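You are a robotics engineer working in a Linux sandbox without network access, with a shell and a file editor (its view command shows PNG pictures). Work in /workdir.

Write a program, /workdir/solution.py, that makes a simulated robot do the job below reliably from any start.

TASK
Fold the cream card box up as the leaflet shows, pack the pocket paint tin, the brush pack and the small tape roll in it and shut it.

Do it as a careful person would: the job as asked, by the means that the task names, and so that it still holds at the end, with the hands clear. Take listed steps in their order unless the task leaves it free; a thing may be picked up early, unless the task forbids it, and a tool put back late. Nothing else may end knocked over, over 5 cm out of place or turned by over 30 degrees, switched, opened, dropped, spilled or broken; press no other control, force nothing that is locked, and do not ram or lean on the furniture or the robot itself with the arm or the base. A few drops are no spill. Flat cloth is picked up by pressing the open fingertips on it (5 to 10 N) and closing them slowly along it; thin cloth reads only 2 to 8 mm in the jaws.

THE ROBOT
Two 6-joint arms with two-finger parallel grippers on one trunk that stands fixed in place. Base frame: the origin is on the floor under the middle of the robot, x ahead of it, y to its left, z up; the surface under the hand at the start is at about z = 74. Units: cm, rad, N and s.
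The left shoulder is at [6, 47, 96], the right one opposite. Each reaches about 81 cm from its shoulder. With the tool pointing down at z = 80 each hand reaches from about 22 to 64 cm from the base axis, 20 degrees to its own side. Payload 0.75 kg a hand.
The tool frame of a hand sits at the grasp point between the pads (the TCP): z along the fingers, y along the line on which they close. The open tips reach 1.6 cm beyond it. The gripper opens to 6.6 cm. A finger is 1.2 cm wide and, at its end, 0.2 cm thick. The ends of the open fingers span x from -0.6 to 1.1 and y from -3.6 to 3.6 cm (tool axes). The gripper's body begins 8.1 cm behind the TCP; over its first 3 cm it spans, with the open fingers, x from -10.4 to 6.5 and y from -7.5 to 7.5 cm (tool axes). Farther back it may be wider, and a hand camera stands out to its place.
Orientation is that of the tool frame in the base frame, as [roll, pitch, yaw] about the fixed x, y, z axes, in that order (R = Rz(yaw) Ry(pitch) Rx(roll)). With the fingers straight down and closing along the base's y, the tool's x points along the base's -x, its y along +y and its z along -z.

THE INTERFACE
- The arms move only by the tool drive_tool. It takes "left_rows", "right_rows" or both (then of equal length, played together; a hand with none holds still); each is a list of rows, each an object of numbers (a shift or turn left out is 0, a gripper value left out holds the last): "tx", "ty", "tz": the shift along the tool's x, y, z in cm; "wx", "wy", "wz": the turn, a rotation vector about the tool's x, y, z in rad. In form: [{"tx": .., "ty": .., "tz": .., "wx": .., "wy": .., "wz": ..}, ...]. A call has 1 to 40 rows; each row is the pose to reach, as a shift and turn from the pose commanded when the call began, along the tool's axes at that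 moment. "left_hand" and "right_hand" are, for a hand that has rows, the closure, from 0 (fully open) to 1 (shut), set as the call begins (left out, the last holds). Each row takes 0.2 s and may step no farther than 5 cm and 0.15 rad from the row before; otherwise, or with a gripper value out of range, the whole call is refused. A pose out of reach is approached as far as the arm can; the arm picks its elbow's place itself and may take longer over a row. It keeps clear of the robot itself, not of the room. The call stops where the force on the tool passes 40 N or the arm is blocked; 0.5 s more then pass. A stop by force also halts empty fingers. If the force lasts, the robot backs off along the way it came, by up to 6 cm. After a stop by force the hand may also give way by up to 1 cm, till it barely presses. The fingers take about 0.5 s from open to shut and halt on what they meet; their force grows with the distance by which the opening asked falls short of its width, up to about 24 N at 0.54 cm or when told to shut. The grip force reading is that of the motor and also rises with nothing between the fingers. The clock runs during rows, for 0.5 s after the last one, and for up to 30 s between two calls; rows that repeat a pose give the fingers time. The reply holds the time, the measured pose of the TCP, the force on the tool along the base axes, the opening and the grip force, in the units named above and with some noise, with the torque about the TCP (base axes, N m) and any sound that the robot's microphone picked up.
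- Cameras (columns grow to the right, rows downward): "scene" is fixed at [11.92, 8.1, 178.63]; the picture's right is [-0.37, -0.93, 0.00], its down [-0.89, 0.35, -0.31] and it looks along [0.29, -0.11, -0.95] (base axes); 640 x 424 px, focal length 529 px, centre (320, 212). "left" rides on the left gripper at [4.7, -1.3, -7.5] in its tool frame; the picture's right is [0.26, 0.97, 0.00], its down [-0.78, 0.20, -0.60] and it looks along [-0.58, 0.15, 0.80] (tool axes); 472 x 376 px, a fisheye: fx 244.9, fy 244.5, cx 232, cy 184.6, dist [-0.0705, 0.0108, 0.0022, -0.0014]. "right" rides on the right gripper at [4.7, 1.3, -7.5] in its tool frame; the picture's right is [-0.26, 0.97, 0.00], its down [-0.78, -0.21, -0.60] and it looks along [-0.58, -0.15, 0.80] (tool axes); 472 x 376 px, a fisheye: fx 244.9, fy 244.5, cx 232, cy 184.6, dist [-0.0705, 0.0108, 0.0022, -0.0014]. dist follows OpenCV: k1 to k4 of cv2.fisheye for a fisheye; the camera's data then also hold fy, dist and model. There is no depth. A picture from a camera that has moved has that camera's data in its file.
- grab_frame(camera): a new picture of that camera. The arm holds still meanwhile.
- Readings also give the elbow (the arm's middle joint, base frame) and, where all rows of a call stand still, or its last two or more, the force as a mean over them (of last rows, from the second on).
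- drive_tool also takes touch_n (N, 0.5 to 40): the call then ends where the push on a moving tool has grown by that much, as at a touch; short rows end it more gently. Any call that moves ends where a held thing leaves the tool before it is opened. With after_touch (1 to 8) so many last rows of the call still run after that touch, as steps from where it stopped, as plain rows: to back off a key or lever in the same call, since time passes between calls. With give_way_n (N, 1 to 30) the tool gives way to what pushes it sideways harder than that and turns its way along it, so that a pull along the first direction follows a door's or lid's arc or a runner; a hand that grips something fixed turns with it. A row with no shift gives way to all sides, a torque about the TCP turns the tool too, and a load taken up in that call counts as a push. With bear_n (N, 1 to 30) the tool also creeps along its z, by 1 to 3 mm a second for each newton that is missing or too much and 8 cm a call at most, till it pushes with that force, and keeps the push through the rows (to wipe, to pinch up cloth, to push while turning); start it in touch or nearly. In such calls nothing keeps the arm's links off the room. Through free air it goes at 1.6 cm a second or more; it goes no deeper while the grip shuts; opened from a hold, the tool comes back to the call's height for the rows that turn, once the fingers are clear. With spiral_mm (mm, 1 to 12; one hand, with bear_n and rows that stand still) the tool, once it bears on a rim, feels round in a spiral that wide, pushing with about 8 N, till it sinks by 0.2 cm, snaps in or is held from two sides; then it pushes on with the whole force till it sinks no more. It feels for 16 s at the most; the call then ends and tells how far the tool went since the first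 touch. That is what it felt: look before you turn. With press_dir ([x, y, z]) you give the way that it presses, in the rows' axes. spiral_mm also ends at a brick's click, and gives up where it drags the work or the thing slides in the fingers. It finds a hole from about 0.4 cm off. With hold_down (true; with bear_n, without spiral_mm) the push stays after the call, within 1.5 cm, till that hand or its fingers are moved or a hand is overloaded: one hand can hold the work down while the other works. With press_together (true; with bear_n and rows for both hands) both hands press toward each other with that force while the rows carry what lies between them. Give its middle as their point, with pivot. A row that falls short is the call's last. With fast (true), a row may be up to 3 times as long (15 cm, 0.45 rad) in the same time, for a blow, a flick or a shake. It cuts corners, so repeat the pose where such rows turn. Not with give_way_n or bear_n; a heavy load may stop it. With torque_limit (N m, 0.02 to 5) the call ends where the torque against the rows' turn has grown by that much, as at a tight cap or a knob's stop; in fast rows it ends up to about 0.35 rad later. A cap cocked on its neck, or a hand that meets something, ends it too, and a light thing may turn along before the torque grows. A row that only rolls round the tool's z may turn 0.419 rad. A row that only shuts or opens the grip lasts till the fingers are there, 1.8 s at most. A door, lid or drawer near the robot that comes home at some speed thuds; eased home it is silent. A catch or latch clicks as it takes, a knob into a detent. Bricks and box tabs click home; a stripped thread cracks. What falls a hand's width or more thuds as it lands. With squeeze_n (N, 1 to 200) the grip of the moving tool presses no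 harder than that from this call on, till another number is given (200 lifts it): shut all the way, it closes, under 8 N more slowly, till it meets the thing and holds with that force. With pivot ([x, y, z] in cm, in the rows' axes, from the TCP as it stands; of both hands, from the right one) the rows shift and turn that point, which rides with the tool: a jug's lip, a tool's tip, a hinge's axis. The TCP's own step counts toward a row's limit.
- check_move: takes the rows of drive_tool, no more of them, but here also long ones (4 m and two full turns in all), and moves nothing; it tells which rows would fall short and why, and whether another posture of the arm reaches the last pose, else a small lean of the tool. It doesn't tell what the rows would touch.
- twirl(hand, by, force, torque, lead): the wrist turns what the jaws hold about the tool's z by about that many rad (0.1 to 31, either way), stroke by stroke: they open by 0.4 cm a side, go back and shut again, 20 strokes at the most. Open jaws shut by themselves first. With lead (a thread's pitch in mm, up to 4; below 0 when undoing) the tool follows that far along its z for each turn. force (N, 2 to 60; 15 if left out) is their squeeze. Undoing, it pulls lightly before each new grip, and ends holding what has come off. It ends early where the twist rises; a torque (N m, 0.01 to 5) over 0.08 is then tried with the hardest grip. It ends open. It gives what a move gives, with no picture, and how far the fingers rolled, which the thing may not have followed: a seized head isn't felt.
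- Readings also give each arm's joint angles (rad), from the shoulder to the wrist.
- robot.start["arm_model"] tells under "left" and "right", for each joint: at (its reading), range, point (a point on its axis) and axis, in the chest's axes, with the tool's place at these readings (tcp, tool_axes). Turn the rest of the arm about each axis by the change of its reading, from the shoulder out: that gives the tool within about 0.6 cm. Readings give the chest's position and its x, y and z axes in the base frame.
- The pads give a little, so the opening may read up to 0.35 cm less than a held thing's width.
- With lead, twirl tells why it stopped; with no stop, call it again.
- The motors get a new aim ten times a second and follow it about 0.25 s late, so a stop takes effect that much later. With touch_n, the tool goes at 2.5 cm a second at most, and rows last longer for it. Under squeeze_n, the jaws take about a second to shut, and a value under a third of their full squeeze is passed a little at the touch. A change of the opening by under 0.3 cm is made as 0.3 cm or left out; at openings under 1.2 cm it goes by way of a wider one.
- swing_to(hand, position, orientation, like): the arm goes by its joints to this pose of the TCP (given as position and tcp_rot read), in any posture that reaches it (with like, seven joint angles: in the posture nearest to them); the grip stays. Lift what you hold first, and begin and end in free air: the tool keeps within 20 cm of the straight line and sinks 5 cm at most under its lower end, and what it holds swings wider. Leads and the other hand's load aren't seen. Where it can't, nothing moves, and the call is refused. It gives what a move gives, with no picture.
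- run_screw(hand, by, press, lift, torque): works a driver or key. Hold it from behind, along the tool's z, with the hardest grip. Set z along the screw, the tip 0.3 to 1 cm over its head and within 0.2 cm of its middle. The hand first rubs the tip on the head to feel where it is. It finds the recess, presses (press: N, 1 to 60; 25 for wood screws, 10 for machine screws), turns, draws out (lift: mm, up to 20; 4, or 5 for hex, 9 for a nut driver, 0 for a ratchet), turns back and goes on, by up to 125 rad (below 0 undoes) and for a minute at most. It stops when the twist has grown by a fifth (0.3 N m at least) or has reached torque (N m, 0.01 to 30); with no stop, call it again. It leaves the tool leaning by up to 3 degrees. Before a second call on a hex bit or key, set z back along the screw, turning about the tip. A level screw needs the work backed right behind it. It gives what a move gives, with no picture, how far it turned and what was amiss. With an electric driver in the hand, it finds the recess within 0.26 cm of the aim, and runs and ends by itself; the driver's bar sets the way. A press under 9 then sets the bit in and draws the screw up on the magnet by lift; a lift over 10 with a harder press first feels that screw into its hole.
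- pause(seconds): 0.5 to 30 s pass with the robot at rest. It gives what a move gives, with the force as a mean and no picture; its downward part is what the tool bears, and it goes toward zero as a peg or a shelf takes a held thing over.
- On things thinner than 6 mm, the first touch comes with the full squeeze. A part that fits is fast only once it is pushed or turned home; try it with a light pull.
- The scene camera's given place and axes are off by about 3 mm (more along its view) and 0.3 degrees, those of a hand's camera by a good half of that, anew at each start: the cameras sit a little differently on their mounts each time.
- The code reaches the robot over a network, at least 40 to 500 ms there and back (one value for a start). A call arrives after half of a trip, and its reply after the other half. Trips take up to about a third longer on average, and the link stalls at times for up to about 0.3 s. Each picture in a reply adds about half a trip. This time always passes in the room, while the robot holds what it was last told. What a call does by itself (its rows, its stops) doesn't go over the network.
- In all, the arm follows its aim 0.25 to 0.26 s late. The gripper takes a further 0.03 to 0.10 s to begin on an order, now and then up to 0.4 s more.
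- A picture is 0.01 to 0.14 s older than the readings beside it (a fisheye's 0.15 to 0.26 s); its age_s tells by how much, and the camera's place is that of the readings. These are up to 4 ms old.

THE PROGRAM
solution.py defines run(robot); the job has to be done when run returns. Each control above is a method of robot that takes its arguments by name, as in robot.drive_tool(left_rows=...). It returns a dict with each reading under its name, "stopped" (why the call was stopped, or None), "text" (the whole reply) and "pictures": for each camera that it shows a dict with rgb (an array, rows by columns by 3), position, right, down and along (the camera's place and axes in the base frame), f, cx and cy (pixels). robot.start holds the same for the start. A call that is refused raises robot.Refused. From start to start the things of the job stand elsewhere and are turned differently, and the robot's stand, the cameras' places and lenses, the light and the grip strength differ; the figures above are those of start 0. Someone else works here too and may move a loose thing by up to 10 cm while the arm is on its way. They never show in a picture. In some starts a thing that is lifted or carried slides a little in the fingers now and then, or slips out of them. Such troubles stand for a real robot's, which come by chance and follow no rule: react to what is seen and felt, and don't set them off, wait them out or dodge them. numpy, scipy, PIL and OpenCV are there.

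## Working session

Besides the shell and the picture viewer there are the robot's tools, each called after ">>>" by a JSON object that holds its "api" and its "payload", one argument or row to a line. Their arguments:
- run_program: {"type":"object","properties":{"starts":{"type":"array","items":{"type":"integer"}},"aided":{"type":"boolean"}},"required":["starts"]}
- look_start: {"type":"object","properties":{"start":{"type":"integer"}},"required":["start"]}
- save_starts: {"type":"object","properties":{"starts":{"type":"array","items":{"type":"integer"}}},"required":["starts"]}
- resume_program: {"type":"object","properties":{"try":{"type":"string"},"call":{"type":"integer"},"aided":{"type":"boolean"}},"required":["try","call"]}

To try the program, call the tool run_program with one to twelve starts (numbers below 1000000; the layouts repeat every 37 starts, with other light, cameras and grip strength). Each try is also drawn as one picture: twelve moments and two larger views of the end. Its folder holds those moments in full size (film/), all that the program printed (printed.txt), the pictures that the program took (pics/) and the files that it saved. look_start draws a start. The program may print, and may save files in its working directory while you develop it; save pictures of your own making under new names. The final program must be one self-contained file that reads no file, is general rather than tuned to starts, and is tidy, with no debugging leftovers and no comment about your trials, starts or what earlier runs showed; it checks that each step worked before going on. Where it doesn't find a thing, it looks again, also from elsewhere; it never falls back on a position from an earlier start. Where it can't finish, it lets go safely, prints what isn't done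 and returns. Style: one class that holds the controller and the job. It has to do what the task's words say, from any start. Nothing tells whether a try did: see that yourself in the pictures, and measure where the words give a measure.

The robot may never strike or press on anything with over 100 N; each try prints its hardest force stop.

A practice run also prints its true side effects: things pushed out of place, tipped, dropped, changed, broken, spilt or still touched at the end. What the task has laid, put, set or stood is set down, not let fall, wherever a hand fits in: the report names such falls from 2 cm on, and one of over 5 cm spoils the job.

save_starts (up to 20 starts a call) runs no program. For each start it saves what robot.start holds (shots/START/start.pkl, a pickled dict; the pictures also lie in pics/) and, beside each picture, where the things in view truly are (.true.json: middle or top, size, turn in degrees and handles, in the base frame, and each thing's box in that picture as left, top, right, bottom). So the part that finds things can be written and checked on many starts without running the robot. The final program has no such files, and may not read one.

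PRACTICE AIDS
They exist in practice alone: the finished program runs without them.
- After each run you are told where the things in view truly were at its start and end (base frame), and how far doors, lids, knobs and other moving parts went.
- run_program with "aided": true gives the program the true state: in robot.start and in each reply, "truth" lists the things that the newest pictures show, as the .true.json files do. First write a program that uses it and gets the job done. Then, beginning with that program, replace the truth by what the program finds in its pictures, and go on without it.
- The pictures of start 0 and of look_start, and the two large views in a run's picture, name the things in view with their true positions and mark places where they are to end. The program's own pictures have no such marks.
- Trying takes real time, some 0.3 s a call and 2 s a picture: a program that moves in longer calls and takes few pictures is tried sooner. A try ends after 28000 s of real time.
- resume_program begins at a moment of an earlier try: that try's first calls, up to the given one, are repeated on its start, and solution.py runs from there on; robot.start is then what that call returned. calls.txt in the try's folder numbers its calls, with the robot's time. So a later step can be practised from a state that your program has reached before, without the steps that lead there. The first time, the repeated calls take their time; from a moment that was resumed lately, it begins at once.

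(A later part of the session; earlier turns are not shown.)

```bash
cd /workdir/dev; cat mk; cat p1*; cat p2*
```

```text
#!/bin/bash
cd /workdir/dev; cat p1.py p2.py p3.py p4.py p5.py p6.py > job.py; python3 -c "import job"
import itertools
from contextlib import suppress
import numpy as np, cv2
from scipy.ndimage import map_coordinates
from scipy.optimize import least_squares
from scipy.spatial.transform import Rotation

HANDS = ('left', 'right')
def vec(*a): return np.array(a, float)
U, V, W = np.eye(3)
def unit(a): return a / (np.linalg.norm(a) + 1e-12)
def turn(axis, deg):
    x, y, z = axis; k = np.array([[0, -z, y], [z, 0, -x], [-y, x, 0]]); t = np.radians(deg)
    return np.eye(3) + np.sin(t) * k + (1 - np.cos(t)) * k @ k
def log_rot(R): return Rotation.from_matrix(R).as_rotvec()
def exp_rot(w): return Rotation.from_rotvec(w).as_matrix()
def upright(y): return np.column_stack([np.cross(y, -W), y, -W])
def lean(toward, deg): return turn(np.cross(W, toward), deg)
def heading(deg): return turn(W, deg) @ U
def sind(a): return np.sin(np.radians(a))
def cosd(a): return np.cos(np.radians(a))

TIP = vec(.25, 0, 1.6)
CORNERS = np.array([[.93, -3.37, 1.5], [.93, 3.37, 1.5]])
PLAY = vec(2.2, 20.5, 7, 3.5, 5, 5) * 1e-3
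STIFFNESS = vec(150, 200, 218, 45, 48, 20)
# in tool axes: balls (x, y, z, radius) that fill a finger and the body, and points up a finger's edges from its tip
FINGER = np.array([[.3, .3, .8, .55], [.3, .7, -.6, .9], [.4, 1.2, -2.4, 1.4], [.5, 1.7, -4.8, 2.0], [.5, 2.1, -7.6, 2.3]])
RIDGES = np.array([[x * (.6 + .13 * d), y * (.2 + .4 * d), -d] for x in (1, -1) for y in (0, 1) for d in np.arange(0, 5, .2)])
BODY = np.array([[x, y, -10.5, 2.3] for x in (-1.2, 1.2) for y in (-5.4, -1.8, 1.8, 5.4)] + [[5, 1, -8, 1.7], [5, -1, -8, 1.7], [-4.5, 0, -12.5, 2.4],
                [-8, 0, -11.3, 3.1], [0, 0, -15, 3.6], [0, 0, -20, 4.]])

def mirrored(half): return half + [(-u, v) for u, v in half[::-1]]
def make_panels():
    """name: (parent, point on the hinge, outward direction, outline), all in the flat blank"""
    p = {'base': (None, None, None, mirrored([(8.65, -8.15), (8.65, 8.15)])),
         'front': ('base', (0, -8.15), -V, mirrored([(8.75, -13.06), (8.75, -8.15)])),
         'rim': ('front', (0, -13.06), -V, mirrored([(8.4, -13.76), (8.4, -13.06)])),
         'inner': ('rim', (0, -13.76), -V, mirrored([(3, -18.4), (3.2, -18.7), (6.2, -18.7), (6.4, -18.4), (8.15, -18.4), (8.3, -13.76)])),
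         'back': ('base', (0, 8.15), V, mirrored([(8.75, 8.15), (8.75, 13.06)])),
         'lid': ('back', (0, 13.06), V, mirrored([(8.3, 13.06), (8.3, 28.4)])),
         'flap': ('lid', (0, 28.4), V, mirrored([(7.8, 28.4), (6.65, 32.58)]))}
    for name, s in (('near', -1), ('far', 1)):
        def side(points): return [(s * u, v) for u, v in points][::s]
        p[name] = ('base', (s * 8.65, 0), s * U, side([(8.65, -7.82), (13.6, -7.82), (13.6, 7.82), (8.65, 7.82)]))
        p[name + ' front ear'] = (name, (s * 11, -7.82), -V, side([(8.9, -13.8), (12.4, -13.8), (13.45, -11.8), (13.45, -7.82), (8.9, -7.82)]))
        p[name + ' back ear'] = (name, (s * 11, 7.82), V, side([(8.9, 7.82), (13.45, 7.82), (13.45, 11.5), (12.4, 13.5), (8.9, 13.5)]))
        p[name + ' wing'] = ('lid', (s * 8.2, 21), s * U, side([(8.3, 13.85), (9.3, 14.2), (10.3, 15.05), (11.3, 16.4), (12.33, 18.35), (12.33, 26.3), (8.3, 27.8)]))
    return p
PANELS = make_panels()
HINGES = list(PANELS)[1:]
def lineage(name): return [name] + lineage(PANELS[name][0]) if PANELS[name][0] else []
CARRIES = np.array([[n in lineage(m) for n in HINGES] for m in PANELS])

def make_edges():
    """Points along the panels' outlines: panel number, point, tangent, outward normal, and whether the card is cut there."""
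    rows = []
    for i, name in enumerate(PANELS):
        outline = np.array(PANELS[name][3]); others = [np.float32(PANELS[n][3]) for n in PANELS if n != name]
        for a, b in zip(outline, np.roll(outline, -1, 0)):
            t = unit(b - a); n = t[::-1] * [1, -1]
            if cv2.pointPolygonTest(np.float32(outline), tuple((a + b) / 2 + n * .05), False) > 0: n = -n
            for s in np.arange(.4, np.linalg.norm(b - a) - .3, .5):
                p = a + t * s
                rows.append([i, *p, .15, *t, 0, *n, 0, all(cv2.pointPolygonTest(o, tuple(p + n * .02), False) < 0 for o in others)])
    rows = np.array(rows)
    return rows[:, 0].astype(int), rows[:, 1:4], rows[:, 4:7], rows[:, 7:10], rows[:, 10] > 0
EDGES = make_edges()

def hull_planes(outline):
    hull = cv2.convexHull(np.float32(outline))[:, 0]; t = np.roll(hull, -1, 0) - hull
    n = t[:, ::-1] * [1, -1] / np.linalg.norm(t, axis=1)[:, None]
    return n, (n * hull).sum(1)
HULLS = [hull_planes(p[3]) for p in PANELS.values()]

# what the estimate holds: joint offsets, cameras' seats, the joints' slack in one picture, the box's place, its hinges
JOINTS = {'left': slice(0, 6), 'right': slice(6, 12)}
SEAT = {'left': slice(12, 18), 'right': slice(18, 24), 'scene': slice(24, 30)}
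SLACK, PLACE, FOLDS = slice(30, 36), slice(36, 39), slice(39, 39 + len(HINGES))

# the things to pack: size, and the place in the box (u, v, turn) with the spot where each is lowered
SIZES = {'brush pack': vec(10.5, 3.4, 1.6), 'paint tin': vec(9, 4.6, 1.7), 'tape roll': vec(5.1, 5.1, 1.8)}
BERTHS = {'brush pack': (0, 5, 0), 'paint tin': (-3.1, -1.8, 90), 'tape roll': (3.4, -1.6, 0)}
def footprint(name, pose):
    """The outline on the table of a thing at pose (x, y, turn in degrees)."""
    a = np.arange(0, 360, 15)
    shape = np.column_stack([cosd(a), sind(a)] if name == 'tape roll' else [(1, -1, -1, 1), (1, 1, -1, -1)])
    return shape * SIZES[name][:2] / 2 @ turn(W, pose[2])[:2, :2].T + pose[:2]

class Packer:
    def __init__(self, robot):
        self.robot = robot
        self.last = dict(robot.start)
        self.arm = {}
        for h in HANDS:
            m = robot.start['arm_model'][h]
            used = [i for i, r in enumerate(m['range']) if r[1] > r[0]]
            axes = np.array(m['axis'])[used]
            chest = np.array(robot.start['chest position'])
            self.arm[h] = dict(used=used, at=np.array(m['at'])[used], range=np.array(m['range'])[used],
                               point=np.array(m['point'])[used] + chest, axis=axes / np.linalg.norm(axes, axis=1)[:, None],
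                               tcp=np.array(m['tcp']) + chest, R=Rotation.from_matrix(np.array(m['tool_axes']).T).as_matrix())
        self.x = np.zeros(FOLDS.stop)
        self.P = np.diag(np.r_[[.02, .02, .02, .04, .04, .04] * 2, [.15, .15, .25, .004, .004, .004] * 2, .3, .3, .6, [.006] * 3, np.zeros(9 + len(HINGES))] ** 2)
        self.mount = {}
        for h in HANDS:
            (p, R), (eye, axes) = self.read(h), self.given(robot.start['pictures'][h])
            self.mount[h] = R.T @ (eye - p), R.T @ axes
        self.aim = {h: (self.read(h)[0], upright(V)) for h in HANDS}
        self.bias, self.trims = {h: np.zeros(6) for h in HANDS}, {h: 0 for h in HANDS}
        self.goal = {h: self.tip(h) for h in HANDS}
        self.way = {h: np.zeros(6) for h in HANDS}
        self.push = {h: np.zeros(3) for h in HANDS}
        self.table, self.dice, self.mishaps, self.firm, self.watcher = 74., np.random.default_rng(0), 0, False, None
        self.blocks, self.items, self.packed, self.load, self.heard, self.astray, self.norm = [], {}, [], None, '', set(), {}

    # ---- arm model
    def fk(self, h, q):
        a = self.arm[h]; R = np.eye(3); t = np.zeros(3); points = []; axes = []
        for point, axis, dq in zip(a['point'], a['axis'], q - a['at']):
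            points.append(R @ point + t); axes.append(R @ axis)
            step = turn(axis, np.degrees(dq)); t = t + R @ (point - step @ point); R = R @ step
        p = R @ a['tcp'] + t
        return p, R @ a['R'], np.vstack([np.cross(axes, p - np.array(points)).T, np.array(axes).T])

    def posture(self, h, p, R):
        """Joint angles for a TCP pose in closed form, and the reach that is left (cm)."""
        a = self.arm[h]; shoulder, elbow, wrist = a['point'][[1, 2, 4]]
        upper, fore = np.linalg.norm(elbow - shoulder), np.linalg.norm(wrist - elbow)
        def angles(w, R):
            d = w - shoulder; r = min(np.linalg.norm(d), upper + fore - .3)
            waist = np.arctan2(d[1], d[0]); out = heading(np.degrees(waist)); across = np.cross(W, out)
            rise = np.arctan2(d[2], np.hypot(d[0], d[1])) + np.arccos(np.clip((upper**2 + r * r - fore**2) / (2 * upper * r), -1, 1))
            bend = np.arccos(np.clip((r * r - upper**2 - fore**2) / (2 * upper * fore), -1, 1))
            f = out * np.cos(rise - bend) + W * np.sin(rise - bend); pitch = unit(np.cross(f, R[:, 2]))
            return (vec(waist, -rise, bend, np.arctan2(np.cross(across, pitch) @ f, across @ pitch), np.arccos(np.clip(f @ R[:, 2], -1, 1)),
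                        np.arctan2(np.cross(pitch, R[:, 1]) @ R[:, 2], pitch @ R[:, 1])), np.array([W, across, across, f, pitch, R[:, 2]]))
        w = p + R @ a['R'].T @ (wrist - a['tcp'])
        home, axes = angles(wrist, a['R'])
        return a['at'] + (angles(w, R)[0] - home) * np.sign((axes * a['axis']).sum(1)), upper + fore - np.linalg.norm(w - shoulder)

    def ik(self, h, p, R):
        q, spare = self.posture(h, p, R)
        for _ in range(2 if spare > .5 else 0):
            p1, R1, J = self.fk(h, q)
            q = q + np.linalg.solve(J.T @ J + 1e-4 * np.eye(6), J.T @ np.r_[p - p1, log_rot(R @ R1.T)])
        return q

    def read(self, h):
        return np.array(self.last[h + '_position']), Rotation.from_euler('xyz', self.last[h + '_tcp_rot']).as_matrix()

    def joints(self, h): return self.ik(h, *self.read(h)) + self.x[JOINTS[h]]

    def tip(self, h):
        p, R, _ = self.fk(h, self.joints(h))
        return p + R @ TIP, R

    def gap(self, h): return self.last[h + '_finger_gap']

    # ---- motion
    def call(self, name, **args):
        reply = getattr(self.robot, name)(**args)
        self.last.update(reply); self.heard += reply['text'].partition('heard')[2]
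        return reply

    @staticmethod
    def between(a, b, n):
        w = log_rot(a[1].T @ b[1])
        return [(a[0] + (b[0] - a[0]) * i / n, a[1] @ exp_rot(w * i / n)) for i in range(1, n + 1)]

    @staticmethod
    def steps(a, b, shift, angle):
        return int(max(np.linalg.norm(b[0] - a[0]) / shift, np.linalg.norm(log_rot(a[1].T @ b[1])) / angle) - 1e-6) + 1

    def lead(self, h, q, way, force):
        """How far the joints' aim has to lie ahead of q for friction, weight and the force that the hand is to exert."""
        J = self.fk(h, q)[2]; stretch = np.hypot(*J[:2, 0]) / 10 - 5.2
        return way * (PLAY + vec(0, .002, 0, 0, 0, 0) * stretch) + self.bias[h] - vec(0, .005, 0, 0, 0, 0) * stretch + J[:3].T @ force / 100 / STIFFNESS

    def trim(self, h):
        """Learn the joints' standing error from a slow move that ended in free air."""
        q = self.joints(h); self.trims[h] += 1
        error = self.ik(h, *self.aim[h]) + self.x[JOINTS[h]] - q - self.lead(h, q, self.way[h], np.zeros(3))
        self.note('trim', h, np.round(error * 1e3), np.round(self.bias[h] * 1e3))
        self.bias[h] += np.clip(error / min(self.trims[h], 4), -.03 / self.trims[h] - .002, .03 / self.trims[h] + .002)

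    def move(self, h, poses, step=3., swing=.12, push=None, rows=1, grip=None, ease=0, **options):
        """Lead the fingertips through poses, allowing for the joints' play and for the push wanted at the end."""
        path = [self.goal[h]]
        for pose in poses:
            if pose is not poses[-1] and self.steps(path[-1], pose, .05, .003) == 1: continue
            path += self.between(path[-1], pose, max(rows, self.steps(path[-1], pose, step, swing)))
        for _ in range(ease): path.insert(-1, self.between(path[-2], path[-1], 2)[0])
        qs = [self.ik(h, p - R @ TIP, R) for p, R in path]
        if push is None: qs[0] = self.joints(h)
        force = np.zeros(3) if push is None else push
        way, mark, aims = self.way[h].copy(), qs[0].copy(), [self.aim[h]]
        for i, q in enumerate(qs):
            ahead = qs[min(i + 1, len(qs) - 1)]
            moved = np.abs(ahead - mark) > vec(1, 1, 1.5, 3, 3, 5) * 1e-3
            way[moved] = np.sign(ahead - mark)[moved]; mark[moved] = ahead[moved]
            f = self.push[h] + (force - self.push[h]) * i / (len(qs) - 1)
            aim = self.fk(h, q - self.x[JOINTS[h]] + self.lead(h, q, way, f))[:2]
            aims += self.between(aims[-1], aim, self.steps(aims[-1], aim, 4.8, .145))
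        self.way[h], self.push[h], self.goal[h] = way, force, path[-1]
        if grip is not None: options[h + '_hand'] = float(np.clip(1 - grip / 6.6, 0, 1))
        for i in range(1, len(aims), 40):
            p0, R0 = self.aim[h]
            table = [dict(zip(('tx', 'ty', 'tz', 'wx', 'wy', 'wz'), map(float, np.r_[R0.T @ (p - p0), log_rot(R0.T @ R)]))) for p, R in aims[i:i + 40]]
            self.aim[h] = aims[i:i + 40][-1]
            reply = self.call('drive_tool', **{h + '_rows': table}, **options); stopped = reply['stopped']
            if 'out of reach' in reply['text']: self.astray.add(h)
            if stopped:
                self.astray.update(HANDS)
                other = HANDS[h == 'left']; kept = self.goal[other], self.push[other]
                for k in HANDS: self.aim[k], self.goal[k], self.way[k], self.push[k] = self.read(k), self.tip(k), np.zeros(6), np.zeros(3)
                if self.load or 'held thing' not in stopped: raise InterruptedError(stopped)
                self.move(other, [kept[0]], push=kept[1])
                return self.move(h, path[min(np.argmin([self.steps(self.goal[h], pose, .01, .001) for pose in path]) + 1, len(path) - 1):], step, swing, push, **options)
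            if 'out of reach' in reply['text'] and np.linalg.norm(self.read(h)[0] - self.aim[h][0]) > 5:
                self.aim[h], self.goal[h] = self.read(h), self.tip(h)
                raise InterruptedError('the arm falls short')

    def go(self, h, p, R=None, **options):
        return self.move(h, [(p, self.goal[h][1] if R is None else R)], **options)

    def shift(self, h, d, **options): return self.go(h, self.goal[h][0] + d, **options)

    def grip(self, h, gap, rows=4, **options):
        push = self.push[h] if self.push[h].any() else None
        return self.shift(h, 0, grip=gap, rows=rows, push=push, **options)

    def travel(self, h, p, R, height=9., **options):
        """Back out along the fingers to a height over the table, swing across clear of the other hand, and go in along the fingers."""
        watcher, self.watcher = self.watcher, None
        if watcher not in (h, None): self.park(watcher)
        p0, R0 = self.goal[h]
        routes = []
        for extra, aside, early in itertools.product((0, 6, 12), (0, 9, 18), (1, .4, 2.5)):
            a, b = (self.reachable(h, self.lifted(x, r, height + extra), r) for x, r in ((p0, R0), (p, R)))
            routes.append((extra + aside * .8 + 2 * (early != 1), lambda a=a, b=b, aside=aside, early=early: self.route(h, a, R0, b, R, aside, early), None))
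        other = self.hand_balls(HANDS[h == 'left'])
        score, poses, _ = self.ranked(h, routes, max(self.gap(h), options.get('grip', 0)), enough=1., avoid=other, panels=self.standing())[0]
        if score > 12: self.note('travel', h, round(score))
        self.move(h, poses + [(p, R)], step=4., swing=.14, ease=3, **options)
        if np.linalg.norm(self.tip(h)[0] - p) > 1.2: self.shift(h, 0, rows=2)

    def route(self, h, a, Ra, b, Rb, aside, early):
        qa, qb = self.ik(h, a - Ra @ TIP, Ra), self.ik(h, b - Rb @ TIP, Rb)
        n = int(max((np.linalg.norm(b - a) + 2 * aside) / 4, np.abs(qb - qa).max() / .2)) + 1
        poses = [(a, Ra)]
        for t in np.arange(1, n) / n:
            R = self.fk(h, qa + (qb - qa) * t**early)[1]
            poses.append((self.reachable(h, a + (b - a) * t + self.toward(h, b) * aside * np.sin(np.pi * t), R), R))
        return poses + [(b, Rb)]

    def park(self, h):
        """Out of the other hand's way, on the hand's own side."""
        s = 1 if h == 'left' else -1
        p = vec(30, np.clip(self.O[1] + 4 + s * 29, -40, 46), self.table + 17)
        if h == self.watcher: self.watcher = None
        if h in self.astray: self.gauge(h)
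        if np.linalg.norm(p - self.goal[h][0]) > 3: self.travel(h, p, upright(heading(90 - s * 58)))
        if self.gap(h) < 6: self.grip(h, 6.6, rows=2, squeeze_n=200)

    def gauge(self, h):
        """A stop shifts the commanded pose; the same approach to the same pose as before the first stop tells by how much."""
        s = 1 if h == 'left' else -1
        p, R = vec(30, 4 + s * 30, self.table + 20), upright(heading(90 - s * 58))
        start, turned, _ = self.fk(h, self.ik(h, p - R @ TIP, R) - .07)
        self.travel(h, start + turned @ TIP, turned)
        self.go(h, p, R, rows=5, ease=2); self.wait(.5)
        (p, R), (aim, axes) = self.read(h), self.aim[h]
        change = np.r_[p - aim, log_rot(R @ axes.T)]; change -= self.norm.setdefault(h, change.copy())
        self.note('gauge', h, change * [1, 1, 1, 57, 57, 57])
        self.aim[h] = aim + change[:3], exp_rot(change[3:]) @ axes
        self.astray.discard(h)

    def reachable(self, h, p, R):
        short = 2.3 - self.posture(h, p - R @ TIP, R)[1]
        return p + max(short, 0) * unit((self.arm[h]['point'][1] - p + 21 * R[:, 2]) * vec(1, 1, 0))

    # ---- room
    def elbow(self, h, wrist):
        shoulder, elbow, end = self.arm[h]['point'][[1, 2, 4]]
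        upper, fore, r = np.linalg.norm([elbow - shoulder, end - elbow, wrist - shoulder], axis=1)
        d = (wrist - shoulder) / r; along = min((upper**2 + r * r - fore**2) / (2 * r), upper)
        return shoulder + d * along + unit(W - d * d[2]) * np.sqrt(max(upper**2 - along**2, 0))

    def balls(self, h, p, R, gap):
        """Balls (x, y, z, radius) that fill the fingers, the hand's body and the forearm."""
        b = np.vstack([FINGER + [0, gap / 2, 0, 0], (FINGER + [0, gap / 2, 0, 0]) * [1, -1, 1, 1], BODY])
        wrist = p - 21.6 * R[:, 2]; forearm = wrist + np.outer((.16, .33, .5, .7), self.elbow(h, wrist) - wrist)
        return np.column_stack([np.vstack([p + (b[:, :3] - TIP) @ R.T, forearm]), np.r_[b[:, 3], [6.3] * 4]])

    def arm_balls(self, h):
        p, R = self.goal[h]; wrist = p - 21.6 * R[:, 2]; elbow = self.elbow(h, wrist)
        return np.column_stack([np.vstack([np.linspace(wrist, elbow, 9), np.linspace(elbow, self.arm[h]['point'][1], 7)]), np.full(16, 5.)])

    def hand_balls(self, h): return self.balls(h, *self.goal[h], self.gap(h))

    def lifted(self, p, R, height=9.): return p + R[:, 2] * max(self.table + height - p[2], 0) / min(R[2, 2], -.6)

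    def swept(self, h, poses, gap):
        """The room that a hand takes in poses, and over the first and the last of them."""
        ends = [(self.lifted(p, R), R, *rest) for p, R, *rest in (poses[0], poses[-1])]
        return np.vstack([self.balls(h, *(*pose, gap)[:3]) for pose in poses + ends])

    def margin(self, h, poses, gap, avoid=None, panels=(), items=()):
        """The least room (cm) that the poses leave: to the end of reach, joint stops, furniture, panels and the balls avoid."""
        least = 9.
        low, high = self.arm[h]['range'].T
        before = None
        for p, R, *_ in poses:
            q, spare = self.posture(h, p - R @ TIP, R)
            least = min(least, spare - 1.2, 10 * (min((q - low).min(), (high - q).min(), q[4] - .25) - .05))
            if before is not None and np.abs(q - before).max() > 2.5: return -9.
            before = q
        if least < -3: return least
        b = np.stack([self.balls(h, *(*pose, gap)[:3]) for pose in poses])
        least = min(least, (b[:, 10:, 2] - b[:, 10:, 3]).min() - self.table, (b[:, [4, 9], 2] - 2.3).min() - self.table + 1)
        b = b.reshape(-1, 4)
        for centre, axes, half in self.blocks + [self.panel_block(n) for n in panels] + [self.item_block(n) for n in items]:
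            d = np.abs((b[:, :3] - centre) @ axes) - half
            least = min(least, (np.linalg.norm(np.maximum(d, 0), axis=1) + np.minimum(d.max(1), 0) - b[:, 3]).min() + (.5 if half[2] < .2 else 0))
        if avoid is not None:
            least = min(least, (np.linalg.norm(b[:, None, :3] - avoid[:, :3], axis=2) - b[:, None, 3] - avoid[:, 3]).min())
        return least

    def ranked(self, h, options, gap, keep=1, enough=1.5, **room):
        """options are (cost, poses, tag); gives the best as (cost with a penalty for lack of room, poses, tag)."""
        best = []
        for cost, poses, tag in sorted(options, key=lambda o: o[0]):
            if len(best) == keep and cost > best[-1][0]: break
            if callable(poses): poses = poses()
            m = self.margin(h, poses, gap, **room)
            best = sorted(best + [(cost + 15 * max(0, enough - m) + 60 * max(0, -m), poses, tag)], key=lambda o: o[0])[:keep]
        return best

    def toward(self, h, p): return unit((self.arm[h]['point'][1] - p) * vec(1, 1, 0))

    def attitudes(self, h, p, leans=(0, 12, 24, 34, 44)):
        """(cost, R) of the ways a shut hand may stand over a point."""
        home = self.toward(h, p)
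        for deg in leans:
            for side in (0, 30, -30, 60, -60, 90, -90) if deg else (0,):
                for roll in (0, 45, -45, 90, -90, 135, -135):
                    yield deg * .6 + abs(side) * .06 + abs(roll) * .05, lean(turn(W, side) @ home, deg) @ upright(turn(W, roll - 90) @ home)

    def standing(self, *but): return [n for n in PANELS if n not in but and self.panel_block(n)[0][2] > self.table + .6]

    def team(self, work, gap, spots):
        """work: {hand: options}; spots(tag): (cost, u, v) where the other hand may hold the card down. Gives both hands' parts."""
        best, panels = None, self.standing()
        options = sorted([(*o, h) for h in work for o in self.ranked(h, work[h], gap, keep=6)], key=lambda o: o[0])
        def whim(): return self.dice.random() * 7 * self.mishaps
        if options[0][0] > 36: self.relocate(work, gap, options[0][0])
        for cost, poses, tag, h in options:
            if best and cost + 10 > best[0]: break
            other = HANDS[h == 'left']
            holds = [(c + extra + whim(), [(self.at(u, v, .3), R)], (u, v)) for extra, u, v in spots(tag) if self.at(u, v)[0] > self.near + 2
                     for c, R in self.attitudes(other, self.at(u, v))]
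            c, hold, spot = self.ranked(other, holds, 0, avoid=self.swept(h, poses, gap), panels=panels)[0]
            c += whim()
            if not best or cost + c < best[0]: best = cost + c, h, tag, other, hold[0], cost, spot
        self.note('team', best[1], round(best[5]), round(best[0] - best[5]), best[6], 'lean', np.round(self.B.T @ -best[4][1][:, 2], 2))
        return best[1:5]

    def press(self, h, p, force):
        """Lower the shut fingers from just above p until they push on it."""
        R = self.goal[h][1]; p = p + W * (.5 * abs(R[2, 0]) + .2 * abs(R[2, 1]))
        self.go(h, p + W * 2, grip=0, squeeze_n=200, rows=3)
        self.go(h, p + W * .8, step=.6)
        self.go(h, p, step=.3, push=-3 * W)
        self.shift(h, 0, push=-force * W, rows=3)
        if self.tip(h)[0][2] > p[2] + 1: raise InterruptedError('the hand has met something else')

    def hover(self, h, p, R):
        """Come near a point of the box, see that it still lies there, and shut the fingers."""
        self.travel(h, p - R[:, 2] * 7.5, R, grip=4)
        self.look(h)
        self.grip(h, 0, rows=1, squeeze_n=200)

    def hold(self, h, p, R, force=20):
        spot = self.B.T @ (p - self.O)
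        self.hover(h, p, R)
        self.press(h, self.at(*spot), force)

    def settle(self, h, d, **options):
        """A slow move through free air that ends at rest."""
        self.shift(h, d, step=.4, ease=2, **options); self.trim(h)

    def let_go(self, h):
        self.shift(h, 1. * W, step=.3)

    def note(self, *a): pass
```

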